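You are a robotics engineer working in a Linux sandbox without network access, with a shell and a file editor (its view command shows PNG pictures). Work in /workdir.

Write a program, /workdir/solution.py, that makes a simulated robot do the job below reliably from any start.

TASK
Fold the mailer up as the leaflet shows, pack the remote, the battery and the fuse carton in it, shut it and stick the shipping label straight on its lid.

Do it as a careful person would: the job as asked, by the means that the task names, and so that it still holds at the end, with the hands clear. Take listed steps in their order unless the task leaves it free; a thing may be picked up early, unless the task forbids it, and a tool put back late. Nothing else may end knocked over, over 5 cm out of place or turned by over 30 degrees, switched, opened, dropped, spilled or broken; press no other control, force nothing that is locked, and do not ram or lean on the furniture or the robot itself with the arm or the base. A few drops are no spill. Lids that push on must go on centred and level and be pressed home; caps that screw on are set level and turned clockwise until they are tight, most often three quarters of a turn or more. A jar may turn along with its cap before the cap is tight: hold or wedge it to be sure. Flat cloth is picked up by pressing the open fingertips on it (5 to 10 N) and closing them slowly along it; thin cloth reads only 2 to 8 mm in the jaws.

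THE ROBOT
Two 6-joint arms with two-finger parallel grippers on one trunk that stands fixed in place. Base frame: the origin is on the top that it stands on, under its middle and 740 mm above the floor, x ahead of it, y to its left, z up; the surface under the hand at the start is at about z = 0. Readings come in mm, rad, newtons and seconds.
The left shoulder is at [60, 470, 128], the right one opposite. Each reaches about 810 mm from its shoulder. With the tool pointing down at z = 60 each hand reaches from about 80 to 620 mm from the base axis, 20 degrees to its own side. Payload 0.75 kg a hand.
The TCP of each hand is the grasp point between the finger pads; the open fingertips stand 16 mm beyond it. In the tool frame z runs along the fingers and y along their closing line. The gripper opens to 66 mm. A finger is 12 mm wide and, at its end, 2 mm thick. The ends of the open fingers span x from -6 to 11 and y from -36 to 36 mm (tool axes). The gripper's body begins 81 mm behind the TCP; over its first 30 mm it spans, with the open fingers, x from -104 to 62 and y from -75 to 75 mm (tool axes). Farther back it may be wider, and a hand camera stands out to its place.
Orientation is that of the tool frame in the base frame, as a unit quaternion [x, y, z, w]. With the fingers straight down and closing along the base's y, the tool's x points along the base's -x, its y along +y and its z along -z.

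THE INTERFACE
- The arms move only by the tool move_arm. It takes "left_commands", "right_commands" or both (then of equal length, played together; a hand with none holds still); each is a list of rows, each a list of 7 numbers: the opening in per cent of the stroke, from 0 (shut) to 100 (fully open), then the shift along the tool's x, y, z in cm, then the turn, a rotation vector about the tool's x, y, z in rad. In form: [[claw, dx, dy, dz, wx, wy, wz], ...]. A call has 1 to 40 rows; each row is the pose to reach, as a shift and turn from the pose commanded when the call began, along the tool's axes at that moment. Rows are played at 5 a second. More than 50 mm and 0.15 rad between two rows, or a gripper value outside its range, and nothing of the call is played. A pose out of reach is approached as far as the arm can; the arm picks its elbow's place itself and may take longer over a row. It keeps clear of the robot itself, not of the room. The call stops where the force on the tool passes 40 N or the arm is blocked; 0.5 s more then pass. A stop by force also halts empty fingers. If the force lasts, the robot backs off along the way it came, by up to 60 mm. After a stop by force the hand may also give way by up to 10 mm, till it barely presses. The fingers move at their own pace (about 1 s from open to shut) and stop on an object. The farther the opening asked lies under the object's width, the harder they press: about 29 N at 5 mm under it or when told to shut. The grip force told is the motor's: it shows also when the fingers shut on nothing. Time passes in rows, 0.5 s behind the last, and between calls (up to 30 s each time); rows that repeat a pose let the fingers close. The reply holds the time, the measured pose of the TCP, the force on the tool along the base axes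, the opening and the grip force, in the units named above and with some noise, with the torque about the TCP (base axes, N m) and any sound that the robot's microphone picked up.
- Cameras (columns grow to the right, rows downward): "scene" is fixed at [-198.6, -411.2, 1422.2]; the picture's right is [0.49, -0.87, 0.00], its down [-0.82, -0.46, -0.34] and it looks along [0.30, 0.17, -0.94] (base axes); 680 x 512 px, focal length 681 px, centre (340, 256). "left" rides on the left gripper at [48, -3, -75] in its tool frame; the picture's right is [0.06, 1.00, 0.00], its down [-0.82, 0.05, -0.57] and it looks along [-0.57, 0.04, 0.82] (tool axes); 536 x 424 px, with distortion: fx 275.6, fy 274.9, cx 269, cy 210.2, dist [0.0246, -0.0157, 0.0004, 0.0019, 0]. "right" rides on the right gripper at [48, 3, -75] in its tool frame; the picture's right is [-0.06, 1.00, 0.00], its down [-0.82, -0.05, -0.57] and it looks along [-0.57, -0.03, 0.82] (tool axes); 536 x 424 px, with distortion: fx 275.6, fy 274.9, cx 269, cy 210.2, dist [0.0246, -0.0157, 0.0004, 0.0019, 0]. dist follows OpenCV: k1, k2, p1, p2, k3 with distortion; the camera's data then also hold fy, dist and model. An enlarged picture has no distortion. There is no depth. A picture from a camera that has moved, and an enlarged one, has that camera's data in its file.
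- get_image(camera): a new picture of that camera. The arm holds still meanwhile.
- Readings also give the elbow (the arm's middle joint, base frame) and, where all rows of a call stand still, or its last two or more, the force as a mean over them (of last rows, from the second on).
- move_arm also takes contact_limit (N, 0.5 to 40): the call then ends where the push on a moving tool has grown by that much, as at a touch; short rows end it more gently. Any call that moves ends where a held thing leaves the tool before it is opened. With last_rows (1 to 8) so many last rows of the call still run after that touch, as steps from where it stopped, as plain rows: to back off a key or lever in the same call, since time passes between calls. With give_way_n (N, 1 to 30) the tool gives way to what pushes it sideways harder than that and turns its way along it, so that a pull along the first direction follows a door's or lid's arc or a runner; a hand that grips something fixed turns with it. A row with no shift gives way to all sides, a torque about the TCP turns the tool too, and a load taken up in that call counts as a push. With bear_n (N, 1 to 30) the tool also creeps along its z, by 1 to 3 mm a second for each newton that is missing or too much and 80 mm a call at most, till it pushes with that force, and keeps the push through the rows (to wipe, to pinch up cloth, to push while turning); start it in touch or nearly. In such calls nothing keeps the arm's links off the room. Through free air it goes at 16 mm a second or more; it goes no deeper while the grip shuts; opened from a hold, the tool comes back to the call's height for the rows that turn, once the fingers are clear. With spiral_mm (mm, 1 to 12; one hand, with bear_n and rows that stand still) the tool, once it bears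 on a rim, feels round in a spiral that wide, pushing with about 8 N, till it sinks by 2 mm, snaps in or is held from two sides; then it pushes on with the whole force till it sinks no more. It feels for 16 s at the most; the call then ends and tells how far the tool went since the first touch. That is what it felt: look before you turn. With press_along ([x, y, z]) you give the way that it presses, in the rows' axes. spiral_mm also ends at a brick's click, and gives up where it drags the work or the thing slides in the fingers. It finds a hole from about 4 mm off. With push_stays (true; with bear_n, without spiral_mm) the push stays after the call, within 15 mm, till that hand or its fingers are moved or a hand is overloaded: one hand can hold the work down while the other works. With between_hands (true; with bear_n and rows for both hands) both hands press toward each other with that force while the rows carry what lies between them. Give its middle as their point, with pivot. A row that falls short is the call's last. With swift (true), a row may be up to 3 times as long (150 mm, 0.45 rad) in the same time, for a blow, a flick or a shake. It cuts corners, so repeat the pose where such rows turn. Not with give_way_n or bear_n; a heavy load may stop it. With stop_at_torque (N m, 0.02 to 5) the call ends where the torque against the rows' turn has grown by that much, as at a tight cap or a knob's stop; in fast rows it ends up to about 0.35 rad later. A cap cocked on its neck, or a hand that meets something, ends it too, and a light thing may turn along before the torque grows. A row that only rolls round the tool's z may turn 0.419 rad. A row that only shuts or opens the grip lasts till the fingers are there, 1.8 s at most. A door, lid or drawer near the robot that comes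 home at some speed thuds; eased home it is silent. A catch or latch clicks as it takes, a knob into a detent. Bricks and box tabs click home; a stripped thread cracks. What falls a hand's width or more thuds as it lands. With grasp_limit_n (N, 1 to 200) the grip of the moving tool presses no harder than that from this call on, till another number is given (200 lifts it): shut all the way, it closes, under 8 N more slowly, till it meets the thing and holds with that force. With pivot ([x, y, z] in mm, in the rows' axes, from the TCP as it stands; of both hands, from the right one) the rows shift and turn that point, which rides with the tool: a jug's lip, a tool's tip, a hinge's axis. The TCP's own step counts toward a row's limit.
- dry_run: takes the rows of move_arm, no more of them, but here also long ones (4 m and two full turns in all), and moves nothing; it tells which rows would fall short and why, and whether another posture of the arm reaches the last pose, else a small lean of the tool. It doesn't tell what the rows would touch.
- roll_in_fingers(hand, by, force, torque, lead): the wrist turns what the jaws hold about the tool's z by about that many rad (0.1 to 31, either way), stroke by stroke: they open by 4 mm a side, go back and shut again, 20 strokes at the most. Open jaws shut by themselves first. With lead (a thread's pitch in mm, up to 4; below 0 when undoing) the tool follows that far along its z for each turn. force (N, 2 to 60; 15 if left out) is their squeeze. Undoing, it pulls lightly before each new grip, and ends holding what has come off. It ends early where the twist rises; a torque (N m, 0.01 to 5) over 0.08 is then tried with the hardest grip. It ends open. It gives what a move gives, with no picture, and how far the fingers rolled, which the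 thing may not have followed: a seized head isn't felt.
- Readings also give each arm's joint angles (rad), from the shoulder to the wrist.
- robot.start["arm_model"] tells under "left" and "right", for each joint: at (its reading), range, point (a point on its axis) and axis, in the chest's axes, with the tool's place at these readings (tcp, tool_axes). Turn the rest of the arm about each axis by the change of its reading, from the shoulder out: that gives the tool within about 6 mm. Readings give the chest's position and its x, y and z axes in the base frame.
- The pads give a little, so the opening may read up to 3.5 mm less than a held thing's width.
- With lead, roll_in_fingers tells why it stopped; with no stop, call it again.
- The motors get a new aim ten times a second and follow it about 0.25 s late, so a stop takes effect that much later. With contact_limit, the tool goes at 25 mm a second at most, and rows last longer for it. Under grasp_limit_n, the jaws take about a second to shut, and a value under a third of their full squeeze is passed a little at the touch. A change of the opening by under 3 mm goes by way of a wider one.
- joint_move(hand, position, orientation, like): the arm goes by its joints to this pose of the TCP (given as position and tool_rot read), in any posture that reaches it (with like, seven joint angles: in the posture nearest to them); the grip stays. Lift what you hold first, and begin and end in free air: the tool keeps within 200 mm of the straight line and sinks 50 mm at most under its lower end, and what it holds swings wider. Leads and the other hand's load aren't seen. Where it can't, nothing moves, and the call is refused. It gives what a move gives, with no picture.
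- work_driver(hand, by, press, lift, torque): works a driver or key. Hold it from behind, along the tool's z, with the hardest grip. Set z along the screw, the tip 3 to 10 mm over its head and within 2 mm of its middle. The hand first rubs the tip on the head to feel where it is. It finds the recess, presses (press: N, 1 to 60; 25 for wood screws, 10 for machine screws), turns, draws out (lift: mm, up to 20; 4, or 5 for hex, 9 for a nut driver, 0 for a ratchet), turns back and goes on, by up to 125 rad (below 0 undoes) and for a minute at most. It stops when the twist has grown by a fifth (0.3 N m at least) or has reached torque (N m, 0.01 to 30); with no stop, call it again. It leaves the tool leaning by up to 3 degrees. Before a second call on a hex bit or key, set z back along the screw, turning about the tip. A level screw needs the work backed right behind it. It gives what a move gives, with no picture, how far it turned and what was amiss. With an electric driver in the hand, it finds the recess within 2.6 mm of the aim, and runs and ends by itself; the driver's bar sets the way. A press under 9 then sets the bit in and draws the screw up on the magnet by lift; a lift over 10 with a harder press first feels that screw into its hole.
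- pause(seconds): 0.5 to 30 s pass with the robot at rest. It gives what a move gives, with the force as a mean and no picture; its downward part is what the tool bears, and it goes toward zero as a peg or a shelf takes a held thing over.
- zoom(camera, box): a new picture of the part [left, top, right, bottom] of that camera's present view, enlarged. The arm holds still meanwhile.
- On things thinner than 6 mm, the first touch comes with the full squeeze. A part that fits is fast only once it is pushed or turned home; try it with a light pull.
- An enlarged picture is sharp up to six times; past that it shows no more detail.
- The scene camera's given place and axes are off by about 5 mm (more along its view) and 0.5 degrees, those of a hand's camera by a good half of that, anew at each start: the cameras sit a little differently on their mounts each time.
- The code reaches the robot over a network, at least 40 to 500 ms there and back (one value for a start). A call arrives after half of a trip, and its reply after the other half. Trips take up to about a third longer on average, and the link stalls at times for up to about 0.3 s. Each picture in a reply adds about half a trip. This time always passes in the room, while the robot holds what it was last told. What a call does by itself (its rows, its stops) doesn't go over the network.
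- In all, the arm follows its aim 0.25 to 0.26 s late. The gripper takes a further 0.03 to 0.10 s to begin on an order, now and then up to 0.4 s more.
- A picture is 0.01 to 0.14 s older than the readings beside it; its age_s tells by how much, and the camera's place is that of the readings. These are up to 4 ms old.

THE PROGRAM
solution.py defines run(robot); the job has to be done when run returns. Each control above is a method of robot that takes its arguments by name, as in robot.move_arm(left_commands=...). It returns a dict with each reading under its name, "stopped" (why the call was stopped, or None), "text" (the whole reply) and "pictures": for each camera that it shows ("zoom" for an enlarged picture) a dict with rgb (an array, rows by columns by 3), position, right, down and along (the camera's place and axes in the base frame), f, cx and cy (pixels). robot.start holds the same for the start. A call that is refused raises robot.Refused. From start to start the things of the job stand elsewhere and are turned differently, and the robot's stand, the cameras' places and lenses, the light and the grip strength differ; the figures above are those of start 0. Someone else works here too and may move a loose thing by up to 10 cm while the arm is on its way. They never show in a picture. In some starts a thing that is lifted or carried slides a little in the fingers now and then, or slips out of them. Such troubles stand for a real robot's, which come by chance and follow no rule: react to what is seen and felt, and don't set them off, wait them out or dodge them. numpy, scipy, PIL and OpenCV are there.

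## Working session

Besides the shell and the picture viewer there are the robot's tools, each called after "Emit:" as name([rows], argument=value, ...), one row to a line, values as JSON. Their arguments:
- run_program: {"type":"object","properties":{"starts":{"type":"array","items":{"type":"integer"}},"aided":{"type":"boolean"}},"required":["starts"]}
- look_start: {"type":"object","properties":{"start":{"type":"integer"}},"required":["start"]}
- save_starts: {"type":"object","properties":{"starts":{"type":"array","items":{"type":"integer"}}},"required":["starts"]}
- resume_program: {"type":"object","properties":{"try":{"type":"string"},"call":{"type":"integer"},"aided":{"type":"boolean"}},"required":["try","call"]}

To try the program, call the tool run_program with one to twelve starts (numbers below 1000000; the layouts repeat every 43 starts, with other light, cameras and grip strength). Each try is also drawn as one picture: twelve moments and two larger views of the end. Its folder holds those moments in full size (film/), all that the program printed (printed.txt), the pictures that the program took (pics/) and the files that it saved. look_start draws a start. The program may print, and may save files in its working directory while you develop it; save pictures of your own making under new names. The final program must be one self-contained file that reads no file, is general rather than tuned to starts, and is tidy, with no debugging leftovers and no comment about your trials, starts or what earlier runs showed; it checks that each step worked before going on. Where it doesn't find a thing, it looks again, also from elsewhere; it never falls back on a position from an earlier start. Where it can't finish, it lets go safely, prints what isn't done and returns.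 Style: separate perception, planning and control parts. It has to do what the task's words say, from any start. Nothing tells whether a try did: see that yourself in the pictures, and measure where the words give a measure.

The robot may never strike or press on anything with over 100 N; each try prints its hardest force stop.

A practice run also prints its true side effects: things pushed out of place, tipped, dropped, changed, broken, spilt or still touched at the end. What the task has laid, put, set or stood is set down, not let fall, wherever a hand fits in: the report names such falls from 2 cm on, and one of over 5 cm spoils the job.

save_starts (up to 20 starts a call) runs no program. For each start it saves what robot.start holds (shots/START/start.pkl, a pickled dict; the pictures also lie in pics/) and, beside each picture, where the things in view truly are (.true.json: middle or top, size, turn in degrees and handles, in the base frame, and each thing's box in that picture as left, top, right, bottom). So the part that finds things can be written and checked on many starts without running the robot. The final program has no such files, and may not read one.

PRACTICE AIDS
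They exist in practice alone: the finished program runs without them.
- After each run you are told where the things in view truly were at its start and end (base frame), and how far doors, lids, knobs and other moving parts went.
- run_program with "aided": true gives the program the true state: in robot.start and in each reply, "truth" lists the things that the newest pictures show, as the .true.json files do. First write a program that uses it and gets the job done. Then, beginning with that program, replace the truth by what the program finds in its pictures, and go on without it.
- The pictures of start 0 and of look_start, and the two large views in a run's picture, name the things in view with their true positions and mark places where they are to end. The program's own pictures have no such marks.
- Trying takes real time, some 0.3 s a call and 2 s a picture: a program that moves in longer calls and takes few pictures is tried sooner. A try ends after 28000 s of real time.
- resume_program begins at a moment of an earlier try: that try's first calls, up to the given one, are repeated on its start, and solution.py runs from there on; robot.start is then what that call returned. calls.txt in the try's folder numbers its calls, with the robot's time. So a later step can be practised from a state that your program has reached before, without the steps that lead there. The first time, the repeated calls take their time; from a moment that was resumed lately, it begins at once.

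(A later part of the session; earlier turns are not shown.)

Emit:
run_program(starts=[431,483,487,491,496,502,510,514,475,479,482,484], aided=true)

```text
start 431: the program ran to its end; ended at 1048 s after 425 calls; force stops 0; side effects: none; picture: runs/058_start431/film.png
truly, at the start (base frame, mm): mailer middle [361.0, -52.0, 2.0], turned 74.0 degrees; remote middle [523.0, 308.0, 8.0], turned 77.0 degrees; mailer inside top [357.0, -51.0, 3.0], turned 74.0 degrees; battery middle [118.0, 227.0, 8.0], turned -42.0 degrees; fuse carton middle [331.0, 342.0, 8.0], turned 44.0 degrees; shipping label middle [410.0, -337.0, 75.0], turned -82.0 degrees; mailer back wall middle [270.0, -27.0, 2.0], turned to -0.0 degrees (shut 90.0, open 0.0); mailer right inner wall middle [418.0, 151.0, 2.0], turned to 0.0 degrees (shut 90.0, open 0.0); mailer left back ear middle [238.0, -144.0, 2.0], turned to 0.0 degrees (shut 90.0, open 0.0); mailer lid middle [180.0, -1.0, 2.0], turned to -0.0 degrees (shut 90.0, open 0.0); mailer right wall top middle [408.0, 114.0, 2.0], turned to 0.0 degrees (shut 90.0, open 0.0); mailer right back ear middle [304.0, 90.0, 2.0], turned to 0.0 degrees (shut 90.0, open 0.0); mailer left outer wall middle [325.0, -181.0, 2.0], turned to -0.0 degrees (shut 90.0, open 0.0); mailer left lid wing middle [150.0, -111.0, 2.0], turned to 0.0 degrees (shut 90.0, open 0.0); mailer right outer wall middle [397.0, 77.0, 2.0], turned to -0.0 degrees (shut 90.0, open 0.0); mailer front wall middle [452.0, -78.0, 2.0], turned to 0.0 degrees (shut 90.0, open 0.0)
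truly, at the end (base frame, mm): mailer middle [331.0, 49.0, 2.0], turned -83.0 degrees; remote middle [332.0, 99.0, 11.0], turned -83.0 degrees; mailer inside top [335.0, 50.0, 3.0], turned -83.0 degrees; battery middle [340.0, -11.0, 11.0], turned 99.0 degrees; fuse carton middle [331.0, 41.0, 11.0], turned -83.0 degrees; shipping label middle [342.0, 30.0, 72.0], turned -84.0 degrees; mailer left wall top middle [319.0, 144.0, 72.0], turned to 91.9 degrees (shut 90.0, open 0.0); mailer right wall top middle [343.0, -45.0, 72.0], turned to 91.5 degrees (shut 90.0, open 0.0); mailer left outer wall middle [319.0, 147.0, 37.0], turned to 89.6 degrees (shut 90.0, open 0.0); mailer left lid wing middle [330.0, 137.0, 43.0], turned to 89.2 degrees (shut 90.0, open 0.0); mailer left back ear middle [355.0, 148.0, 38.0], turned to 89.5 degrees (shut 90.0, open 0.0); mailer right outer wall middle [344.0, -48.0, 37.0], turned to 89.6 degrees (shut 90.0, open 0.0); mailer right lid wing middle [351.0, -36.0, 43.0], turned to 89.2 degrees (shut 90.0, open 0.0); mailer right back ear middle [379.0, -40.0, 38.0], turned to 89.5 degrees (shut 90.0, open 0.0); mailer left inner wall middle [320.0, 140.0, 37.0], turned to 87.5 degrees (shut 90.0, open 0.0); mailer right inner wall middle [343.0, -41.0, 37.0], turned to 88.0 degrees (shut 90.0, open 0.0)
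truly, parts that move: mailer back wall turns from 90 (shut) to 0 (open) degrees: -0 at the start, -0 to 91.1 on the way, 84.6 at the end; mailer right inner wall turns from 90 (shut) to 0 (open) degrees: 0 at the start, 0 to 99.7 on the way, 88 at the end; mailer left back ear turns from 90 (shut) to 0 (open) degrees: 0 at the start, -1.2 to 137.8 on the way, 89.5 at the end; mailer lid turns from 90 (shut) to 0 (open) degrees: -0 at the start, -44.2 to 97.8 on the way, 97.7 at the end; mailer right wall top turns from 90 (shut) to 0 (open) degrees: 0 at the start, -0.4 to 91.7 on the way, 91.5 at the end; mailer right back ear turns from 90 (shut) to 0 (open) degrees: 0 at the start, -10.4 to 136.2 on the way, 89.5 at the end; mailer left outer wall turns from 90 (shut) to 0 (open) degrees: -0 at the start, -0 to 90.4 on the way, 89.6 at the end; mailer left lid wing turns from 90 (shut) to 0 (open) degrees: 0 at the start, 0 to 159.5 on the way, 89.2 at the end

start 483: the program ran to its end; ended at 1065 s after 468 calls; force stops 1, the hardest at 40 N; side effects: none; picture: runs/058_start483/film.png
truly, at the start (base frame, mm): mailer middle [189.0, -12.0, 2.0], turned -105.0 degrees; remote middle [514.0, 148.0, 8.0], turned -38.0 degrees; mailer inside top [193.0, -13.0, 3.0], turned -105.0 degrees; battery middle [254.0, 270.0, 8.0], turned 107.0 degrees; fuse carton middle [312.0, 410.0, 8.0], turned 85.0 degrees; shipping label middle [354.0, -391.0, 75.0], turned -70.0 degrees; mailer lid middle [370.0, -59.0, 2.0], turned to -0.0 degrees (shut 90.0, open 0.0); mailer back wall middle [280.0, -36.0, 2.0], turned to -0.0 degrees (shut 90.0, open 0.0); mailer right lid wing middle [342.0, -169.0, 2.0], turned to 0.0 degrees (shut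 90.0, open 0.0); mailer tuck flap middle [457.0, -81.0, 2.0], turned to -0.0 degrees (shut 90.0, open 0.0); mailer left lid wing middle [399.0, 51.0, 2.0], turned to 0.0 degrees (shut 90.0, open 0.0); mailer right back ear middle [248.0, -153.0, 2.0], turned to 0.0 degrees (shut 90.0, open 0.0); mailer left back ear middle [309.0, 82.0, 2.0], turned to 0.0 degrees (shut 90.0, open 0.0); mailer left inner wall middle [242.0, 192.0, 2.0], turned to 0.0 degrees (shut 90.0, open 0.0); mailer left wall top middle [232.0, 155.0, 2.0], turned to 0.0 degrees (shut 90.0, open 0.0); mailer right outer wall middle [155.0, -142.0, 2.0], turned to -0.0 degrees (shut 90.0, open 0.0)
truly, at the end (base frame, mm): mailer middle [325.0, 28.0, 2.0], turned -84.0 degrees; remote middle [326.0, 81.0, 11.0], turned 96.0 degrees; mailer inside top [329.0, 28.0, 3.0], turned -84.0 degrees; battery middle [331.0, -29.0, 11.0], turned -83.0 degrees; fuse carton middle [326.0, 24.0, 11.0], turned -83.0 degrees; shipping label middle [332.0, 10.0, 72.0], turned -84.0 degrees; mailer left wall top middle [314.0, 122.0, 72.0], turned to 94.7 degrees (shut 90.0, open 0.0); mailer right wall top middle [335.0, -67.0, 72.0], turned to 94.0 degrees (shut 90.0, open 0.0); mailer left lid wing middle [323.0, 115.0, 44.0], turned to 89.2 degrees (shut 90.0, open 0.0); mailer left outer wall middle [314.0, 125.0, 37.0], turned to 89.7 degrees (shut 90.0, open 0.0); mailer right lid wing middle [343.0, -58.0, 43.0], turned to 89.2 degrees (shut 90.0, open 0.0); mailer right outer wall middle [336.0, -70.0, 37.0], turned to 89.6 degrees (shut 90.0, open 0.0); mailer left back ear middle [349.0, 126.0, 38.0], turned to 89.5 degrees (shut 90.0, open 0.0); mailer right back ear middle [370.0, -63.0, 38.0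], turned to 89.5 degrees (shut 90.0, open 0.0); mailer left inner wall middle [315.0, 118.0, 37.0], turned to 84.7 degrees (shut 90.0, open 0.0); mailer right inner wall middle [335.0, -63.0, 37.0], turned to 85.4 degrees (shut 90.0, open 0.0)
truly, parts that move: mailer lid turns from 90 (shut) to 0 (open) degrees: -0 at the start, -19.8 to 97.1 on the way, 97.1 at the end; mailer back wall turns from 90 (shut) to 0 (open) degrees: -0 at the start, -0 to 91.1 on the way, 85.5 at the end; mailer right lid wing turns from 90 (shut) to 0 (open) degrees: 0 at the start, 0 to 159.7 on the way, 89.2 at the end; mailer tuck flap turns from 90 (shut) to 0 (open) degrees: -0 at the start, -28 to 106.7 on the way, 81.9 at the end; mailer left lid wing turns from 90 (shut) to 0 (open) degrees: 0 at the start, 0 to 159.2 on the way, 89.2 at the end; mailer right back ear turns from 90 (shut) to 0 (open) degrees: 0 at the start, -11.9 to 138.8 on the way, 89.5 at the end; mailer left back ear turns from 90 (shut) to 0 (open) degrees: 0 at the start, -0.9 to 140.4 on the way, 89.5 at the end; mailer left inner wall turns from 90 (shut) to 0 (open) degrees: 0 at the start, 0 to 99.4 on the way, 84.7 at the end

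start 487: the program ran to its end; ended at 1101 s after 455 calls; force stops 2, the hardest at 40 N; side effects: none; picture: runs/058_start487/film.png
truly, at the start (base frame, mm): mailer middle [166.0, -133.0, 2.0], turned -69.0 degrees; remote middle [423.0, 135.0, 8.0], turned -94.0 degrees; mailer inside top [170.0, -132.0, 3.0], turned -69.0 degrees; battery middle [184.0, 300.0, 8.0], turned 76.0 degrees; fuse carton middle [334.0, 220.0, 8.0], turned 168.0 degrees; shipping label middle [354.0, -377.0, 75.0], turned -89.0 degrees; mailer right lid wing middle [382.0, -171.0, 2.0], turned to 0.0 degrees (shut 90.0, open 0.0); mailer right back ear middle [297.0, -213.0, 2.0], turned to 0.0 degrees (shut 90.0, open 0.0); label feeder middle [397.0, -376.0, 38.0], turned -89.0 degrees; mailer right outer wall middle [214.0, -258.0, 2.0], turned to -0.0 degrees (shut 90.0, open 0.0); mailer right wall top middle [229.0, -294.0, 2.0], turned to 0.0 degrees (shut 90.0, open 0.0); mailer lid middle [341.0, -66.0, 2.0], turned to -0.0 degrees (shut 90.0, open 0.0); mailer right inner wall middle [242.0, -330.0, 2.0], turned to 0.0 degrees (shut 90.0, open 0.0); mailer back wall middle [255.0, -99.0, 2.0], turned to -0.0 degrees (shut 90.0, open 0.0); mailer left lid wing middle [300.0, 40.0, 2.0], turned to 0.0 degrees (shut 90.0, open 0.0); mailer tuck flap middle [424.0, -33.0, 2.0], turned to -0.0 degrees (shut 90.0, open 0.0)
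truly, at the end (base frame, mm): mailer middle [326.0, 48.0, 2.0], turned -83.0 degrees; remote middle [328.0, 98.0, 11.0], turned 97.0 degrees; mailer inside top [330.0, 49.0, 3.0], turned -83.0 degrees; battery middle [334.0, -12.0, 11.0], turned -81.0 degrees; fuse carton middle [328.0, 41.0, 11.0], turned 97.0 degrees; shipping label middle [334.0, 30.0, 72.0], turned -84.0 degrees; mailer left wall top middle [315.0, 143.0, 72.0], turned to 94.7 degrees (shut 90.0, open 0.0); mailer right wall top middle [338.0, -46.0, 72.0], turned to 93.5 degrees (shut 90.0, open 0.0); mailer left lid wing middle [324.0, 136.0, 44.0], turned to 89.2 degrees (shut 90.0, open 0.0); mailer left outer wall middle [314.0, 146.0, 37.0], turned to 89.6 degrees (shut 90.0, open 0.0); mailer left back ear middle [350.0, 147.0, 38.0], turned to 89.5 degrees (shut 90.0, open 0.0); mailer right outer wall middle [338.0, -49.0, 37.0], turned to 89.6 degrees (shut 90.0, open 0.0); mailer right lid wing middle [346.0, -37.0, 43.0], turned to 89.2 degrees (shut 90.0, open 0.0); mailer left inner wall middle [315.0, 139.0, 37.0], turned to 84.7 degrees (shut 90.0, open 0.0); mailer right back ear middle [373.0, -42.0, 38.0], turned to 89.5 degrees (shut 90.0, open 0.0); mailer right inner wall middle [338.0, -42.0, 37.0], turned to 85.9 degrees (shut 90.0, open 0.0)
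truly, parts that move: mailer right lid wing turns from 90 (shut) to 0 (open) degrees: 0 at the start, 0 to 158.1 on the way, 89.2 at the end; mailer right back ear turns from 90 (shut) to 0 (open) degrees: 0 at the start, -11.3 to 136.5 on the way, 89.5 at the end; mailer right outer wall turns from 90 (shut) to 0 (open) degrees: -0 at the start, -0.1 to 90.4 on the way, 89.6 at the end; mailer right wall top turns from 90 (shut) to 0 (open) degrees: 0 at the start, -0.3 to 96.7 on the way, 93.5 at the end; mailer lid turns from 90 (shut) to 0 (open) degrees: -0 at the start, -18.3 to 97.2 on the way, 97.2 at the end; mailer right inner wall turns from 90 (shut) to 0 (open) degrees: 0 at the start, 0 to 106.5 on the way, 85.9 at the end; mailer back wall turns from 90 (shut) to 0 (open) degrees: -0 at the start, -0 to 91.1 on the way, 85.1 at the end; mailer left lid wing turns from 90 (shut) to 0 (open) degrees: 0 at the start, 0 to 159.1 on the way, 89.2 at the end

start 491: the program ran to its end; ended at 1037 s after 447 calls; force stops 0; side effects: none; picture: runs/058_start491/film.png
truly, at the start (base frame, mm): mailer middle [396.0, 79.0, 2.0], turned 62.0 degrees; remote middle [336.0, 508.0, 8.0], turned -92.0 degrees; mailer inside top [393.0, 81.0, 3.0], turned 62.0 degrees; battery middle [323.0, 333.0, 8.0], turned 101.0 degrees; fuse carton middle [380.0, 409.0, 8.0], turned 5.0 degrees; shipping label middle [335.0, -268.0, 75.0], turned -97.0 degrees; mailer left back ear middle [257.0, 16.0, 2.0], turned to 0.0 degrees (shut 90.0, open 0.0); mailer left outer wall middle [333.0, -39.0, 2.0], turned to -0.0 degrees (shut 90.0, open 0.0); mailer left wall top middle [314.0, -74.0, 2.0], turned to 0.0 degrees (shut 90.0, open 0.0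); mailer left inner wall middle [296.0, -107.0, 2.0], turned to 0.0 degrees (shut 90.0, open 0.0); mailer left lid wing middle [177.0, 67.0, 2.0], turned to 0.0 degrees (shut 90.0, open 0.0); mailer back wall middle [313.0, 124.0, 2.0], turned to -0.0 degrees (shut 90.0, open 0.0); mailer left front ear middle [421.0, -72.0, 2.0], turned to -0.0 degrees (shut 90.0, open 0.0); mailer lid middle [231.0, 167.0, 2.0], turned to -0.0 degrees (shut 90.0, open 0.0); mailer front wall middle [479.0, 34.0, 2.0], turned to 0.0 degrees (shut 90.0, open 0.0); mailer right lid wing middle [284.0, 267.0, 2.0], turned to 0.0 degrees (shut 90.0, open 0.0)
truly, at the end (base frame, mm): mailer middle [312.0, 61.0, 2.0], turned -84.0 degrees; remote middle [311.0, 112.0, 11.0], turned 95.0 degrees; mailer inside top [316.0, 61.0, 3.0], turned -84.0 degrees; battery middle [318.0, 2.0, 11.0], turned -83.0 degrees; fuse carton middle [314.0, 56.0, 11.0], turned -85.0 degrees; shipping label middle [321.0, 42.0, 72.0], turned -84.0 degrees; mailer left wall top middle [302.0, 156.0, 72.0], turned to 92.8 degrees (shut 90.0, open 0.0); mailer right wall top middle [322.0, -34.0, 72.0], turned to 91.8 degrees (shut 90.0, open 0.0); label feeder middle [378.0, -273.0, 38.0], turned -97.0 degrees; mailer left outer wall middle [301.0, 159.0, 37.0], turned to 89.6 degrees (shut 90.0, open 0.0); mailer right outer wall middle [322.0, -37.0, 37.0], turned to 89.6 degrees (shut 90.0, open 0.0); mailer left lid wing middle [312.0, 149.0, 43.0], turned to 89.2 degrees (shut 90.0, open 0.0); mailer right lid wing middle [330.0, -25.0, 43.0], turned to 89.2 degrees (shut 90.0, open 0.0); mailer right back ear middle [357.0, -30.0, 38.0], turned to 89.5 degrees (shut 90.0, open 0.0); mailer left back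 ear middle [337.0, 159.0, 38.0], turned to 89.5 degrees (shut 90.0, open 0.0); mailer right inner wall middle [322.0, -30.0, 37.0], turned to 87.6 degrees (shut 90.0, open 0.0)
truly, parts that move: mailer left back ear turns from 90 (shut) to 0 (open) degrees: 0 at the start, -1 to 141 on the way, 89.5 at the end; mailer left outer wall turns from 90 (shut) to 0 (open) degrees: -0 at the start, -0 to 90.4 on the way, 89.6 at the end; mailer left wall top turns from 90 (shut) to 0 (open) degrees: 0 at the start, 0 to 94.4 on the way, 92.8 at the end; mailer left inner wall turns from 90 (shut) to 0 (open) degrees: 0 at the start, 0 to 100.1 on the way, 86.7 at the end; mailer left lid wing turns from 90 (shut) to 0 (open) degrees: 0 at the start, 0 to 158.6 on the way, 89.2 at the end; mailer back wall turns from 90 (shut) to 0 (open) degrees: -0 at the start, -0 to 91.1 on the way, 85.1 at the end; mailer left front ear turns from 90 (shut) to 0 (open) degrees: -0 at the start, -21.3 to 150.9 on the way, 89.5 at the end; mailer lid turns from 90 (shut) to 0 (open) degrees: -0 at the start, -41.5 to 97.5 on the way, 97.5 at the end

start 496: the program ran to its end; ended at 1031 s after 404 calls; force stops 0; side effects: none; picture: runs/058_start496/film.png
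truly, at the start (base frame, mm): mailer middle [324.0, -51.0, 2.0], turned -71.0 degrees; remote middle [458.0, 237.0, 8.0], turned 103.0 degrees; mailer inside top [328.0, -50.0, 3.0], turned -71.0 degrees; battery middle [128.0, 191.0, 8.0], turned 121.0 degrees; fuse carton middle [503.0, 380.0, 8.0], turned 124.0 degrees; shipping label middle [208.0, -350.0, 75.0], turned -113.0 degrees; mailer right outer wall middle [368.0, -178.0, 2.0], turned to -0.0 degrees (shut 90.0, open 0.0); mailer front wall middle [235.0, -82.0, 2.0], turned to 0.0 degrees (shut 90.0, open 0.0); mailer right front ear middle [276.0, -196.0, 2.0], turned to -0.0 degrees (shut 90.0, open 0.0); mailer back wall middle [414.0, -20.0, 2.0], turned to -0.0 degrees (shut 90.0, open 0.0); mailer right back ear middle [452.0, -136.0, 2.0], turned to 0.0 degrees (shut 90.0, open 0.0); mailer right wall top middle [380.0, -215.0, 2.0], turned to 0.0 degrees (shut 90.0, open 0.0); mailer left inner wall middle [255.0, 148.0, 2.0], turned to 0.0 degrees (shut 90.0, open 0.0); mailer left wall top middle [268.0, 112.0, 2.0], turned to 0.0 degrees (shut 90.0, open 0.0); mailer left back ear middle [373.0, 94.0, 2.0], turned to 0.0 degrees (shut 90.0, open 0.0); mailer right inner wall middle [393.0, -251.0, 2.0], turned to 0.0 degrees (shut 90.0, open 0.0)
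truly, at the end (base frame, mm): mailer middle [279.0, 27.0, 2.0], turned -90.0 degrees; remote middle [286.0, 78.0, 11.0], turned 88.0 degrees; mailer inside top [283.0, 27.0, 3.0], turned -90.0 degrees; battery middle [278.0, -30.0, 11.0], turned 91.0 degrees; shipping label middle [289.0, 14.0, 72.0], turned 90.0 degrees; mailer right wall top middle [279.0, -69.0, 72.0], turned to 94.7 degrees (shut 90.0, open 0.0); mailer left wall top middle [279.0, 122.0, 72.0], turned to 94.7 degrees (shut 90.0, open 0.0); mailer left outer wall middle [279.0, 125.0, 37.0], turned to 89.6 degrees (shut 90.0, open 0.0); mailer right lid wing middle [288.0, -61.0, 43.0], turned to 89.5 degrees (shut 90.0, open 0.0); mailer right outer wall middle [279.0, -72.0, 37.0], turned to 89.6 degrees (shut 90.0, open 0.0); mailer left lid wing middle [288.0, 114.0, 44.0], turned to 89.2 degrees (shut 90.0, open 0.0); mailer right back ear middle [315.0, -68.0, 38.0], turned to 89.5 degrees (shut 90.0, open 0.0); mailer left back ear middle [315.0, 122.0, 38.0], turned to 89.5 degrees (shut 90.0, open 0.0); mailer right inner wall middle [279.0, -65.0, 37.0], turned to 84.7 degrees (shut 90.0, open 0.0); mailer left inner wall middle [279.0, 118.0, 37.0], turned to 84.7 degrees (shut 90.0, open 0.0); mailer left front ear middle [246.0, 122.0, 36.0], turned to 89.5 degrees (shut 90.0, open 0.0)
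truly, parts that move: mailer right outer wall turns from 90 (shut) to 0 (open) degrees: -0 at the start, -1.1 to 90.4 on the way, 89.6 at the end; mailer front wall turns from 90 (shut) to 0 (open) degrees: 0 at the start, 0 to 144.2 on the way, 88.6 at the end; mailer right front ear turns from 90 (shut) to 0 (open) degrees: -0 at the start, -21.3 to 148.3 on the way, 89.5 at the end; mailer back wall turns from 90 (shut) to 0 (open) degrees: -0 at the start, -0 to 91.1 on the way, 85.2 at the end; mailer right back ear turns from 90 (shut) to 0 (open) degrees: 0 at the start, -11.9 to 140.6 on the way, 89.5 at the end; mailer right wall top turns from 90 (shut) to 0 (open) degrees: 0 at the start, -0.3 to 99.1 on the way, 94.7 at the end; mailer left inner wall turns from 90 (shut) to 0 (open) degrees: 0 at the start, 0 to 98.8 on the way, 84.7 at the end; mailer left wall top turns from 90 (shut) to 0 (open) degrees: 0 at the start, 0 to 94.8 on the way, 94.7 at the end

start 502: the program ran to its end; ended at 964 s after 394 calls; force stops 0; side effects: none; picture: runs/058_start502/film.png
truly, at the start (base frame, mm): mailer middle [385.0, -25.0, 2.0], turned -38.0 degrees; remote middle [535.0, 380.0, 8.0], turned -118.0 degrees; mailer inside top [387.0, -21.0, 3.0], turned -38.0 degrees; battery middle [222.0, 250.0, 8.0], turned -170.0 degrees; fuse carton middle [307.0, 482.0, 8.0], turned 164.0 degrees; shipping label middle [270.0, -294.0, 75.0], turned -116.0 degrees; mailer left front ear middle [232.0, -23.0, 2.0], turned to -0.0 degrees (shut 90.0, open 0.0); mailer left outer wall middle [279.0, 58.0, 2.0], turned to -0.0 degrees (shut 90.0, open 0.0); mailer front wall middle [326.0, -99.0, 2.0], turned to 0.0 degrees (shut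 90.0, open 0.0); mailer left wall top middle [249.0, 82.0, 2.0], turned to 0.0 degrees (shut 90.0, open 0.0); mailer left inner wall middle [219.0, 106.0, 2.0], turned to 0.0 degrees (shut 90.0, open 0.0); mailer left back ear middle [347.0, 124.0, 2.0], turned to 0.0 degrees (shut 90.0, open 0.0); mailer back wall middle [443.0, 50.0, 2.0], turned to -0.0 degrees (shut 90.0, open 0.0); mailer right front ear middle [422.0, -173.0, 2.0], turned to -0.0 degrees (shut 90.0, open 0.0); mailer right outer wall middle [490.0, -108.0, 2.0], turned to -0.0 degrees (shut 90.0, open 0.0); mailer left lid wing middle [411.0, 193.0, 2.0], turned to 0.0 degrees (shut 90.0, open 0.0)
truly, at the end (base frame, mm): mailer middle [333.0, 28.0, 2.0], turned -83.0 degrees; remote middle [333.0, 83.0, 11.0], turned 96.0 degrees; mailer inside top [337.0, 29.0, 3.0], turned -83.0 degrees; battery middle [343.0, -29.0, 11.0], turned 98.0 degrees; fuse carton middle [334.0, 24.0, 11.0], turned -83.0 degrees; shipping label middle [345.0, 11.0, 72.0], turned -83.0 degrees; mailer left wall top middle [321.0, 123.0, 72.0], turned to 94.6 degrees (shut 90.0, open 0.0); mailer right wall top middle [345.0, -66.0, 72.0], turned to 93.7 degrees (shut 90.0, open 0.0); label feeder middle [309.0, -313.0, 38.0], turned -116.0 degrees; mailer left lid wing middle [331.0, 116.0, 44.0], turned to 89.2 degrees (shut 90.0, open 0.0); mailer left outer wall middle [321.0, 126.0, 37.0], turned to 89.6 degrees (shut 90.0, open 0.0); mailer left back ear middle [357.0, 127.0, 38.0], turned to 89.5 degrees (shut 90.0, open 0.0); mailer right outer wall middle [345.0, -69.0, 37.0], turned to 89.6 degrees (shut 90.0, open 0.0); mailer right lid wing middle [352.0, -57.0, 43.0], turned to 89.2 degrees (shut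 90.0, open 0.0); mailer right back ear middle [380.0, -62.0, 38.0], turned to 89.5 degrees (shut 90.0, open 0.0); mailer left inner wall middle [322.0, 119.0, 37.0], turned to 84.8 degrees (shut 90.0, open 0.0)
truly, parts that move: mailer left front ear turns from 90 (shut) to 0 (open) degrees: -0 at the start, -17.4 to 149.2 on the way, 89.5 at the end; mailer left outer wall turns from 90 (shut) to 0 (open) degrees: -0 at the start, -0 to 90.4 on the way, 89.6 at the end; mailer front wall turns from 90 (shut) to 0 (open) degrees: 0 at the start, 0 to 142.8 on the way, 86.4 at the end; mailer left wall top turns from 90 (shut) to 0 (open) degrees: 0 at the start, 0 to 98.4 on the way, 94.6 at the end; mailer left inner wall turns from 90 (shut) to 0 (open) degrees: 0 at the start, 0 to 100.6 on the way, 84.8 at the end; mailer left back ear turns from 90 (shut) to 0 (open) degrees: 0 at the start, -1.2 to 140.3 on the way, 89.5 at the end; mailer back wall turns from 90 (shut) to 0 (open) degrees: -0 at the start, -0 to 91.3 on the way, 85.1 at the end; mailer right front ear turns from 90 (shut) to 0 (open) degrees: -0 at the start, -17.4 to 146.6 on the way, 89.5 at the end

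start 510: the program ran to its end; ended at 551 s after 180 calls; force stops 1, the hardest at 40 N; side effects: none; picture: runs/058_start510/film.png
truly, at the start (base frame, mm): mailer middle [179.0, -173.0, 2.0], turned 144.0 degrees; remote middle [497.0, -215.0, 8.0], turned 28.0 degrees; mailer inside top [176.0, -177.0, 3.0], turned 144.0 degrees; battery middle [500.0, -485.0, 8.0], turned -133.0 degrees; fuse carton middle [302.0, -454.0, 8.0], turned 156.0 degrees; shipping label middle [39.0, 200.0, 75.0], turned 140.0 degrees; mailer front wall middle [234.0, -97.0, 2.0], turned to 0.0 degrees (shut 90.0, open 0.0); mailer right front ear middle [136.0, -27.0, 2.0], turned to -0.0 degrees (shut 90.0, open 0.0); mailer left front ear middle [332.0, -170.0, 2.0], turned to -0.0 degrees (shut 90.0, open 0.0); mailer right outer wall middle [71.0, -94.0, 2.0], turned to -0.0 degrees (shut 90.0, open 0.0); mailer left outer wall middle [287.0, -252.0, 2.0], turned to -0.0 degrees (shut 90.0, open 0.0); mailer left wall top middle [318.0, -275.0, 2.0], turned to 0.0 degrees (shut 90.0, open 0.0); mailer left back ear middle [222.0, -320.0, 2.0], turned to 0.0 degrees (shut 90.0, open 0.0); mailer right wall top middle [39.0, -71.0, 2.0], turned to 0.0 degrees (shut 90.0, open 0.0); mailer left inner wall middle [349.0, -298.0, 2.0], turned to 0.0 degrees (shut 90.0, open 0.0); mailer right inner wall middle [8.0, -49.0, 2.0], turned to 0.0 degrees (shut 90.0, open 0.0)
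truly, at the end (base frame, mm): mailer middle [264.0, -105.0, 2.0], turned -95.0 degrees; remote middle [617.0, -337.0, 8.0], turned -32.0 degrees; mailer inside top [268.0, -105.0, 3.0], turned -95.0 degrees; battery middle [500.0, -485.0, 8.0], turned -133.0 degrees; fuse carton middle [300.0, -493.0, 8.0], turned 157.0 degrees; shipping label middle [39.0, 200.0, 75.0], turned 140.0 degrees; mailer left inner wall middle [282.0, 106.0, 2.0], turned to 0.0 degrees (shut 90.0, open 0.0); mailer left wall top middle [278.0, 68.0, 2.0], turned to 0.0 degrees (shut 90.0, open 0.0); mailer right inner wall middle [246.0, -315.0, 2.0], turned to 0.0 degrees (shut 90.0, open 0.0); mailer right wall top middle [249.0, -277.0, 2.0], turned to 0.1 degrees (shut 90.0, open 0.0); mailer left outer wall middle [275.0, 29.0, 2.0], turned to 0.0 degrees (shut 90.0, open 0.0); mailer right outer wall middle [252.0, -238.0, 2.0], turned to 0.0 degrees (shut 90.0, open 0.0); mailer left back ear middle [367.0, 8.0, 2.0], turned to 0.8 degrees (shut 90.0, open 0.0); mailer right back ear middle [346.0, -234.0, 2.0], turned to 0.0 degrees (shut 90.0, open 0.0); mailer left front ear middle [181.0, 24.0, 2.0], turned to 0.0 degrees (shut 90.0, open 0.0); mailer right front ear middle [161.0, -218.0, 2.0], turned to 0.2 degrees (shut 90.0, open 0.0)
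truly, parts that move: mailer front wall turns from 90 (shut) to 0 (open) degrees: 0 at the start, -0.1 to 0 on the way, 0 at the end; mailer right front ear turns from 90 (shut) to 0 (open) degrees: -0 at the start, -0 to 0.2 on the way, 0.2 at the end; mailer left front ear turns from 90 (shut) to 0 (open) degrees: -0 at the start, -0 to 0.1 on the way, 0 at the end; mailer right outer wall turns from 90 (shut) to 0 (open) degrees: -0 at the start, -0 to 0.2 on the way, 0 at the end; mailer left outer wall turns from 90 (shut) to 0 (open) degrees: -0 at the start, -0 to 0.2 on the way, 0 at the end; mailer left wall top turns from 90 (shut) to 0 (open) degrees: 0 at the start, 0 to 0 on the way, 0 at the end; mailer left back ear turns from 90 (shut) to 0 (open) degrees: 0 at the start, 0 to 0.9 on the way, 0.8 at the end; mailer right wall top turns from 90 (shut) to 0 (open) degrees: 0 at the start, 0 to 0.1 on the way, 0.1 at the end
Stopped: this kept failing: slide the mailer. Not done: placing the mailer, folding the mailer, packing the items, shutting the lid, sticking the label on, pressing the label down, checking the parcel.

start 514: the program ran to its end; ended at 1046 s after 449 calls; force stops 0; side effects: none; picture: runs/058_start514/film.png
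truly, at the start (base frame, mm): mailer middle [134.0, 77.0, 2.0], turned -84.0 degrees; remote middle [449.0, 250.0, 8.0], turned -133.0 degrees; mailer inside top [138.0, 78.0, 3.0], turned -84.0 degrees; battery middle [259.0, 354.0, 8.0], turned -12.0 degrees; fuse carton middle [459.0, 353.0, 8.0], turned 120.0 degrees; shipping label middle [195.0, -363.0, 75.0], turned -104.0 degrees; mailer right lid wing middle [332.0, -15.0, 2.0], turned to 0.0 degrees (shut 90.0, open 0.0); mailer right back ear middle [240.0, -33.0, 2.0], turned to 0.0 degrees (shut 90.0, open 0.0); mailer lid middle [320.0, 98.0, 2.0], turned to -0.0 degrees (shut 90.0, open 0.0); mailer back wall middle [228.0, 88.0, 2.0], turned to -0.0 degrees (shut 90.0, open 0.0); mailer right outer wall middle [148.0, -56.0, 2.0], turned to -0.0 degrees (shut 90.0, open 0.0); mailer right wall top middle [153.0, -94.0, 2.0], turned to 0.0 degrees (shut 90.0, open 0.0); mailer tuck flap middle [409.0, 108.0, 2.0], turned to -0.0 degrees (shut 90.0, open 0.0); mailer right inner wall middle [157.0, -132.0, 2.0], turned to 0.0 degrees (shut 90.0, open 0.0); mailer left lid wing middle [308.0, 211.0, 2.0], turned to 0.0 degrees (shut 90.0, open 0.0); mailer left back ear middle [213.0, 208.0, 2.0], turned to 0.0 degrees (shut 90.0, open 0.0)
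truly, at the end (base frame, mm): mailer middle [283.0, 32.0, 2.0], turned -90.0 degrees; remote middle [290.0, 87.0, 11.0], turned -90.0 degrees; mailer inside top [287.0, 32.0, 3.0], turned -90.0 degrees; battery middle [285.0, -24.0, 11.0], turned 89.0 degrees; fuse carton middle [285.0, 30.0, 11.0], turned -91.0 degrees; shipping label middle [295.0, 21.0, 72.0], turned 90.0 degrees; mailer right wall top middle [282.0, -63.0, 72.0], turned to 93.9 degrees (shut 90.0, open 0.0); mailer left wall top middle [283.0, 127.0, 72.0], turned to 93.8 degrees (shut 90.0, open 0.0); mailer right outer wall middle [282.0, -67.0, 37.0], turned to 89.6 degrees (shut 90.0, open 0.0); mailer right lid wing middle [291.0, -55.0, 43.0], turned to 90.6 degrees (shut 90.0, open 0.0); mailer right back ear middle [317.0, -63.0, 38.0], turned to 89.5 degrees (shut 90.0, open 0.0); mailer right inner wall middle [282.0, -59.0, 37.0], turned to 85.6 degrees (shut 90.0, open 0.0); mailer left outer wall middle [283.0, 130.0, 37.0], turned to 89.6 degrees (shut 90.0, open 0.0); mailer left lid wing middle [292.0, 119.0, 44.0], turned to 89.2 degrees (shut 90.0, open 0.0); mailer left back ear middle [319.0, 127.0, 38.0], turned to 89.5 degrees (shut 90.0, open 0.0); mailer right front ear middle [247.0, -63.0, 37.0], turned to 89.5 degrees (shut 90.0, open 0.0)
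truly, parts that move: mailer right lid wing turns from 90 (shut) to 0 (open) degrees: 0 at the start, 0 to 162.1 on the way, 90.6 at the end; mailer right back ear turns from 90 (shut) to 0 (open) degrees: 0 at the start, -11.2 to 140 on the way, 89.5 at the end; mailer lid turns from 90 (shut) to 0 (open) degrees: -0 at the start, -42.2 to 97.3 on the way, 97.3 at the end; mailer back wall turns from 90 (shut) to 0 (open) degrees: -0 at the start, -0 to 91.1 on the way, 85.1 at the end; mailer right outer wall turns from 90 (shut) to 0 (open) degrees: -0 at the start, -0.6 to 90.4 on the way, 89.6 at the end; mailer right wall top turns from 90 (shut) to 0 (open) degrees: 0 at the start, -0.4 to 98.7 on the way, 93.9 at the end; mailer tuck flap turns from 90 (shut) to 0 (open) degrees: -0 at the start, -29.4 to 107.5 on the way, 81.7 at the end; mailer right inner wall turns from 90 (shut) to 0 (open) degrees: 0 at the start, -0.1 to 106.8 on the way, 85.6 at the end

start 475: the program ran to its end; ended at 953 s after 421 calls; force stops 1, the hardest at 48 N; side effects: none; picture: runs/058_start475/film.png
truly, at the start (base frame, mm): mailer middle [287.0, -5.0, 2.0], turned 161.0 degrees; remote middle [152.0, 259.0, 8.0], turned 167.0 degrees; mailer inside top [285.0, -8.0, 3.0], turned 161.0 degrees; battery middle [331.0, 201.0, 8.0], turned 122.0 degrees; fuse carton middle [355.0, 378.0, 8.0], turned -112.0 degrees; shipping label middle [232.0, -490.0, 75.0], turned -55.0 degrees; mailer left outer wall middle [413.0, -49.0, 2.0], turned to -0.0 degrees (shut 90.0, open 0.0); mailer left back ear middle [371.0, -132.0, 2.0], turned to 0.0 degrees (shut 90.0, open 0.0); mailer back wall middle [256.0, -94.0, 2.0], turned to -0.0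 degrees (shut 90.0, open 0.0); mailer left wall top middle [450.0, -61.0, 2.0], turned to 0.0 degrees (shut 90.0, open 0.0); mailer left front ear middle [432.0, 43.0, 2.0], turned to -0.0 degrees (shut 90.0, open 0.0); mailer left inner wall middle [486.0, -74.0, 2.0], turned to 0.0 degrees (shut 90.0, open 0.0); mailer front wall middle [318.0, 84.0, 2.0], turned to 0.0 degrees (shut 90.0, open 0.0); mailer left lid wing middle [332.0, -219.0, 2.0], turned to 0.0 degrees (shut 90.0, open 0.0); mailer lid middle [225.0, -182.0, 2.0], turned to -0.0 degrees (shut 90.0, open 0.0); mailer right front ear middle [203.0, 123.0, 2.0], turned to -0.0 degrees (shut 90.0, open 0.0)
truly, at the end (base frame, mm): mailer middle [297.0, -5.0, 2.0], turned -76.0 degrees; remote middle [291.0, 48.0, 11.0], turned 103.0 degrees; mailer inside top [301.0, -4.0, 3.0], turned -76.0 degrees; battery middle [308.0, -57.0, 11.0], turned -77.0 degrees; fuse carton middle [299.0, -7.0, 11.0], turned 104.0 degrees; shipping label middle [306.0, -17.0, 72.0], turned -76.0 degrees; mailer left wall top middle [275.0, 88.0, 73.0], turned to 84.8 degrees (shut 90.0, open 0.0); mailer right wall top middle [319.0, -98.0, 72.0], turned to 93.9 degrees (shut 90.0, open 0.0); mailer right outer wall middle [320.0, -101.0, 37.0], turned to 89.6 degrees (shut 90.0, open 0.0); mailer right lid wing middle [326.0, -88.0, 43.0], turned to 89.2 degrees (shut 90.0, open 0.0); mailer left lid wing middle [285.0, 82.0, 44.0], turned to 89.2 degrees (shut 90.0, open 0.0); mailer left outer wall middle [274.0, 91.0, 37.0], turned to 89.6 degrees (shut 90.0, open 0.0); mailer left back ear middle [309.0, 96.0, 38.0], turned to 89.5 degrees (shut 90.0, open 0.0); mailer right back ear middle [354.0, -89.0, 38.0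], turned to 89.5 degrees (shut 90.0, open 0.0); mailer left inner wall middle [276.0, 84.0, 38.0], turned to 94.6 degrees (shut 90.0, open 0.0); mailer right inner wall middle [318.0, -94.0, 37.0], turned to 85.5 degrees (shut 90.0, open 0.0)
truly, parts that move: mailer left outer wall turns from 90 (shut) to 0 (open) degrees: -0 at the start, -0 to 90.4 on the way, 89.6 at the end; mailer left back ear turns from 90 (shut) to 0 (open) degrees: 0 at the start, -0.9 to 140.6 on the way, 89.5 at the end; mailer back wall turns from 90 (shut) to 0 (open) degrees: -0 at the start, -0 to 91.1 on the way, 85.3 at the end; mailer left wall top turns from 90 (shut) to 0 (open) degrees: 0 at the start, 0 to 98 on the way, 84.8 at the end; mailer left front ear turns from 90 (shut) to 0 (open) degrees: -0 at the start, -16.6 to 147.5 on the way, 89.5 at the end; mailer left inner wall turns from 90 (shut) to 0 (open) degrees: 0 at the start, 0 to 112.7 on the way, 94.6 at the end; mailer front wall turns from 90 (shut) to 0 (open) degrees: 0 at the start, 0 to 142.6 on the way, 87.2 at the end; mailer left lid wing turns from 90 (shut) to 0 (open) degrees: 0 at the start, 0 to 160.7 on the way, 89.2 at the end

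start 479: the program ran to its end; ended at 897 s after 378 calls; force stops 0; side effects: none; picture: runs/058_start479/film.png
truly, at the start (base frame, mm): mailer middle [259.0, -40.0, 2.0], turned -114.0 degrees; remote middle [314.0, 311.0, 8.0], turned -72.0 degrees; mailer inside top [263.0, -42.0, 3.0], turned -114.0 degrees; battery middle [81.0, 213.0, 8.0], turned -50.0 degrees; fuse carton middle [253.0, 478.0, 8.0], turned -109.0 degrees; shipping label middle [413.0, -357.0, 75.0], turned -79.0 degrees; mailer back wall middle [346.0, -78.0, 2.0], turned to -0.0 degrees (shut 90.0, open 0.0); mailer lid middle [431.0, -116.0, 2.0], turned to -0.0 degrees (shut 90.0, open 0.0); mailer left back ear middle [394.0, 33.0, 2.0], turned to 0.0 degrees (shut 90.0, open 0.0); mailer right back ear middle [295.0, -189.0, 2.0], turned to 0.0 degrees (shut 90.0, open 0.0); mailer left lid wing middle [477.0, -12.0, 2.0], turned to 0.0 degrees (shut 90.0, open 0.0); mailer right lid wing middle [384.0, -220.0, 2.0], turned to 0.0 degrees (shut 90.0, open 0.0); mailer left outer wall middle [314.0, 82.0, 2.0], turned to -0.0 degrees (shut 90.0, open 0.0); mailer right outer wall middle [205.0, -162.0, 2.0], turned to -0.0 degrees (shut 90.0, open 0.0); mailer tuck flap middle [512.0, -152.0, 2.0], turned to -0.0 degrees (shut 90.0, open 0.0); mailer front wall middle [173.0, -2.0, 2.0], turned to 0.0 degrees (shut 90.0, open 0.0)
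truly, at the end (base frame, mm): mailer middle [332.0, 42.0, 2.0], turned -83.0 degrees; remote middle [333.0, 94.0, 11.0], turned 97.0 degrees; mailer inside top [336.0, 42.0, 3.0], turned -83.0 degrees; battery middle [342.0, -14.0, 11.0], turned 97.0 degrees; fuse carton middle [333.0, 37.0, 11.0], turned 97.0 degrees; shipping label middle [340.0, 24.0, 72.0], turned -84.0 degrees; mailer left wall top middle [321.0, 137.0, 72.0], turned to 94.7 degrees (shut 90.0, open 0.0); mailer right wall top middle [343.0, -53.0, 72.0], turned to 94.5 degrees (shut 90.0, open 0.0); mailer left lid wing middle [330.0, 130.0, 44.0], turned to 89.2 degrees (shut 90.0, open 0.0); mailer left outer wall middle [320.0, 140.0, 37.0], turned to 89.6 degrees (shut 90.0, open 0.0); mailer right outer wall middle [343.0, -56.0, 37.0], turned to 89.6 degrees (shut 90.0, open 0.0); mailer right lid wing middle [350.0, -44.0, 43.0], turned to 89.2 degrees (shut 90.0, open 0.0); mailer left back ear middle [356.0, 141.0, 38.0], turned to 89.5 degrees (shut 90.0, open 0.0); mailer right back ear middle [378.0, -48.0, 38.0], turned to 89.5 degrees (shut 90.0, open 0.0); mailer left inner wall middle [321.0, 133.0, 37.0], turned to 84.7 degrees (shut 90.0, open 0.0); mailer right inner wall middle [342.0, -49.0, 37.0], turned to 84.9 degrees (shut 90.0, open 0.0)
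truly, parts that move: mailer back wall turns from 90 (shut) to 0 (open) degrees: -0 at the start, -0 to 91.1 on the way, 85.2 at the end; mailer lid turns from 90 (shut) to 0 (open) degrees: -0 at the start, -42.4 to 97.2 on the way, 97.1 at the end; mailer left back ear turns from 90 (shut) to 0 (open) degrees: 0 at the start, -0.9 to 138.8 on the way, 89.5 at the end; mailer right back ear turns from 90 (shut) to 0 (open) degrees: 0 at the start, -12.1 to 138.1 on the way, 89.5 at the end; mailer left lid wing turns from 90 (shut) to 0 (open) degrees: 0 at the start, 0 to 158.6 on the way, 89.2 at the end; mailer right lid wing turns from 90 (shut) to 0 (open) degrees: 0 at the start, 0 to 158.5 on the way, 89.2 at the end; mailer left outer wall turns from 90 (shut) to 0 (open) degrees: -0 at the start, -0 to 90.4 on the way, 89.6 at the end; mailer right outer wall turns from 90 (shut) to 0 (open) degrees: -0 at the start, -1 to 90.4 on the way, 89.6 at the end

start 482: the program ran to its end; ended at 1206 s after 457 calls; force stops 0; side effects: none; picture: runs/058_start482/film.png
truly, at the start (base frame, mm): mailer middle [269.0, 60.0, 2.0], turned -78.0 degrees; remote middle [398.0, 462.0, 8.0], turned -37.0 degrees; mailer inside top [273.0, 61.0, 3.0], turned -78.0 degrees; battery middle [125.0, 290.0, 8.0], turned -126.0 degrees; fuse carton middle [331.0, 358.0, 8.0], turned -14.0 degrees; shipping label middle [330.0, -294.0, 75.0], turned -95.0 degrees; label feeder middle [373.0, -298.0, 38.0], turned -95.0 degrees; leaflet middle [619.0, -288.0, 133.0], turned -104.0 degrees; mailer left inner wall middle [224.0, 266.0, 2.0], turned to 0.0 degrees (shut 90.0, open 0.0); mailer left back ear middle [334.0, 198.0, 2.0], turned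 to 0.0 degrees (shut 90.0, open 0.0); mailer left wall top middle [232.0, 229.0, 2.0], turned to 0.0 degrees (shut 90.0, open 0.0); mailer left outer wall middle [241.0, 191.0, 2.0], turned to -0.0 degrees (shut 90.0, open 0.0); mailer left lid wing middle [428.0, 210.0, 2.0], turned to 0.0 degrees (shut 90.0, open 0.0); mailer right inner wall middle [313.0, -146.0, 2.0], turned to 0.0 degrees (shut 90.0, open 0.0); mailer left front ear middle [152.0, 159.0, 2.0], turned to -0.0 degrees (shut 90.0, open 0.0); mailer back wall middle [361.0, 80.0, 2.0], turned to -0.0 degrees (shut 90.0, open 0.0)
truly, at the end (base frame, mm): mailer middle [330.0, 29.0, 2.0], turned -83.0 degrees; remote middle [331.0, 81.0, 11.0], turned 97.0 degrees; mailer inside top [334.0, 30.0, 3.0], turned -83.0 degrees; battery middle [337.0, -28.0, 11.0], turned 98.0 degrees; fuse carton middle [334.0, 24.0, 11.0], turned 97.0 degrees; shipping label middle [338.0, 16.0, 72.0], turned -84.0 degrees; mailer right wall top middle [342.0, -65.0, 72.0], turned to 94.7 degrees (shut 90.0, open 0.0); mailer left wall top middle [318.0, 124.0, 72.0], turned to 94.0 degrees (shut 90.0, open 0.0); label feeder middle [373.0, -298.0, 38.0], turned -95.0 degrees; mailer right outer wall middle [342.0, -69.0, 37.0], turned to 89.6 degrees (shut 90.0, open 0.0); mailer right lid wing middle [349.0, -56.0, 43.0], turned to 90.2 degrees (shut 90.0, open 0.0); mailer right back ear middle [377.0, -61.0, 38.0], turned to 89.5 degrees (shut 90.0, open 0.0); mailer left outer wall middle [318.0, 127.0, 37.0], turned to 89.6 degrees (shut 90.0, open 0.0); mailer left lid wing middle [327.0, 117.0, 44.0], turned to 89.2 degrees (shut 90.0, open 0.0); mailer left back ear middle [353.0, 128.0, 38.0], turned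 to 89.5 degrees (shut 90.0, open 0.0); mailer right inner wall middle [341.0, -62.0, 37.0], turned to 84.7 degrees (shut 90.0, open 0.0)
truly, parts that move: mailer left inner wall turns from 90 (shut) to 0 (open) degrees: 0 at the start, -0.2 to 112.5 on the way, 85.4 at the end; mailer left back ear turns from 90 (shut) to 0 (open) degrees: 0 at the start, -0.9 to 138.8 on the way, 89.5 at the end; mailer left wall top turns from 90 (shut) to 0 (open) degrees: 0 at the start, -0.1 to 98.9 on the way, 94 at the end; mailer left outer wall turns from 90 (shut) to 0 (open) degrees: -0 at the start, -0 to 90.4 on the way, 89.6 at the end; mailer left lid wing turns from 90 (shut) to 0 (open) degrees: 0 at the start, 0 to 157.8 on the way, 89.2 at the end; mailer right inner wall turns from 90 (shut) to 0 (open) degrees: 0 at the start, 0 to 102 on the way, 84.7 at the end; mailer left front ear turns from 90 (shut) to 0 (open) degrees: -0 at the start, -20 to 150.1 on the way, 89.5 at the end; mailer back wall turns from 90 (shut) to 0 (open) degrees: -0 at the start, -0 to 91.1 on the way, 85.3 at the end

start 484: the program ran to its end; ended at 1112 s after 402 calls; force stops 0; side effects: none; picture: runs/058_start484/film.png
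truly, at the start (base frame, mm): mailer middle [331.0, 98.0, 2.0], turned -115.0 degrees; remote middle [214.0, 365.0, 8.0], turned -79.0 degrees; mailer inside top [334.0, 97.0, 3.0], turned -115.0 degrees; battery middle [242.0, 473.0, 8.0], turned -89.0 degrees; fuse carton middle [424.0, 422.0, 8.0], turned 177.0 degrees; mailer right outer wall middle [274.0, -23.0, 2.0], turned to -0.0 degrees (shut 90.0, open 0.0); mailer right wall top middle [258.0, -58.0, 2.0], turned to 0.0 degrees (shut 90.0, open 0.0); mailer right back ear middle [364.0, -51.0, 2.0], turned to 0.0 degrees (shut 90.0, open 0.0); mailer right front ear middle [195.0, 27.0, 2.0], turned to -0.0 degrees (shut 90.0, open 0.0); mailer right inner wall middle [242.0, -93.0, 2.0], turned to 0.0 degrees (shut 90.0, open 0.0); mailer back wall middle [416.0, 59.0, 2.0], turned to -0.0 degrees (shut 90.0, open 0.0); mailer front wall middle [245.0, 138.0, 2.0], turned to 0.0 degrees (shut 90.0, open 0.0); mailer right lid wing middle [453.0, -83.0, 2.0], turned to 0.0 degrees (shut 90.0, open 0.0); mailer lid middle [501.0, 20.0, 2.0], turned to -0.0 degrees (shut 90.0, open 0.0); mailer left outer wall middle [387.0, 220.0, 2.0], turned to -0.0 degrees (shut 90.0, open 0.0); mailer left back ear middle [466.0, 169.0, 2.0], turned to 0.0 degrees (shut 90.0, open 0.0)
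truly, at the end (base frame, mm): mailer middle [271.0, 57.0, 2.0], turned -91.0 degrees; remote middle [278.0, 106.0, 11.0], turned 90.0 degrees; mailer inside top [275.0, 57.0, 3.0], turned -91.0 degrees; battery middle [274.0, -2.0, 11.0], turned 91.0 degrees; fuse carton middle [273.0, 50.0, 11.0], turned -91.0 degrees; shipping label middle [278.0, 42.0, 72.0], turned 89.0 degrees; mailer right wall top middle [270.0, -38.0, 72.0], turned to 94.7 degrees (shut 90.0, open 0.0); mailer left wall top middle [272.0, 153.0, 72.0], turned to 92.4 degrees (shut 90.0, open 0.0); mailer right lid wing middle [279.0, -30.0, 43.0], turned to 89.2 degrees (shut 90.0, open 0.0); mailer right outer wall middle [270.0, -41.0, 37.0], turned to 89.6 degrees (shut 90.0, open 0.0); mailer left outer wall middle [272.0, 156.0, 37.0], turned to 89.6 degrees (shut 90.0, open 0.0); mailer left lid wing middle [280.0, 145.0, 44.0], turned to 89.7 degrees (shut 90.0, open 0.0); mailer right back ear middle [306.0, -38.0, 38.0], turned to 89.5 degrees (shut 90.0, open 0.0); mailer left back ear middle [307.0, 152.0, 38.0], turned to 89.5 degrees (shut 90.0, open 0.0); mailer right inner wall middle [270.0, -34.0, 37.0], turned to 84.7 degrees (shut 90.0, open 0.0); mailer left inner wall middle [272.0, 149.0, 37.0], turned to 87.0 degrees (shut 90.0, open 0.0)
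truly, parts that move: mailer right outer wall turns from 90 (shut) to 0 (open) degrees: -0 at the start, -0.7 to 90.4 on the way, 89.6 at the end; mailer right wall top turns from 90 (shut) to 0 (open) degrees: 0 at the start, -0.3 to 99 on the way, 94.7 at the end; mailer right back ear turns from 90 (shut) to 0 (open) degrees: 0 at the start, -11.4 to 138.8 on the way, 89.5 at the end; mailer right front ear turns from 90 (shut) to 0 (open) degrees: -0 at the start, -19.2 to 147.4 on the way, 89.5 at the end; mailer right inner wall turns from 90 (shut) to 0 (open) degrees: 0 at the start, 0 to 97.7 on the way, 84.7 at the end; mailer back wall turns from 90 (shut) to 0 (open) degrees: -0 at the start, -0 to 91.1 on the way, 85.2 at the end; mailer front wall turns from 90 (shut) to 0 (open) degrees: 0 at the start, 0 to 143.4 on the way, 87.6 at the end; mailer right lid wing turns from 90 (shut) to 0 (open) degrees: 0 at the start, 0 to 159.4 on the way, 89.2 at the end
```

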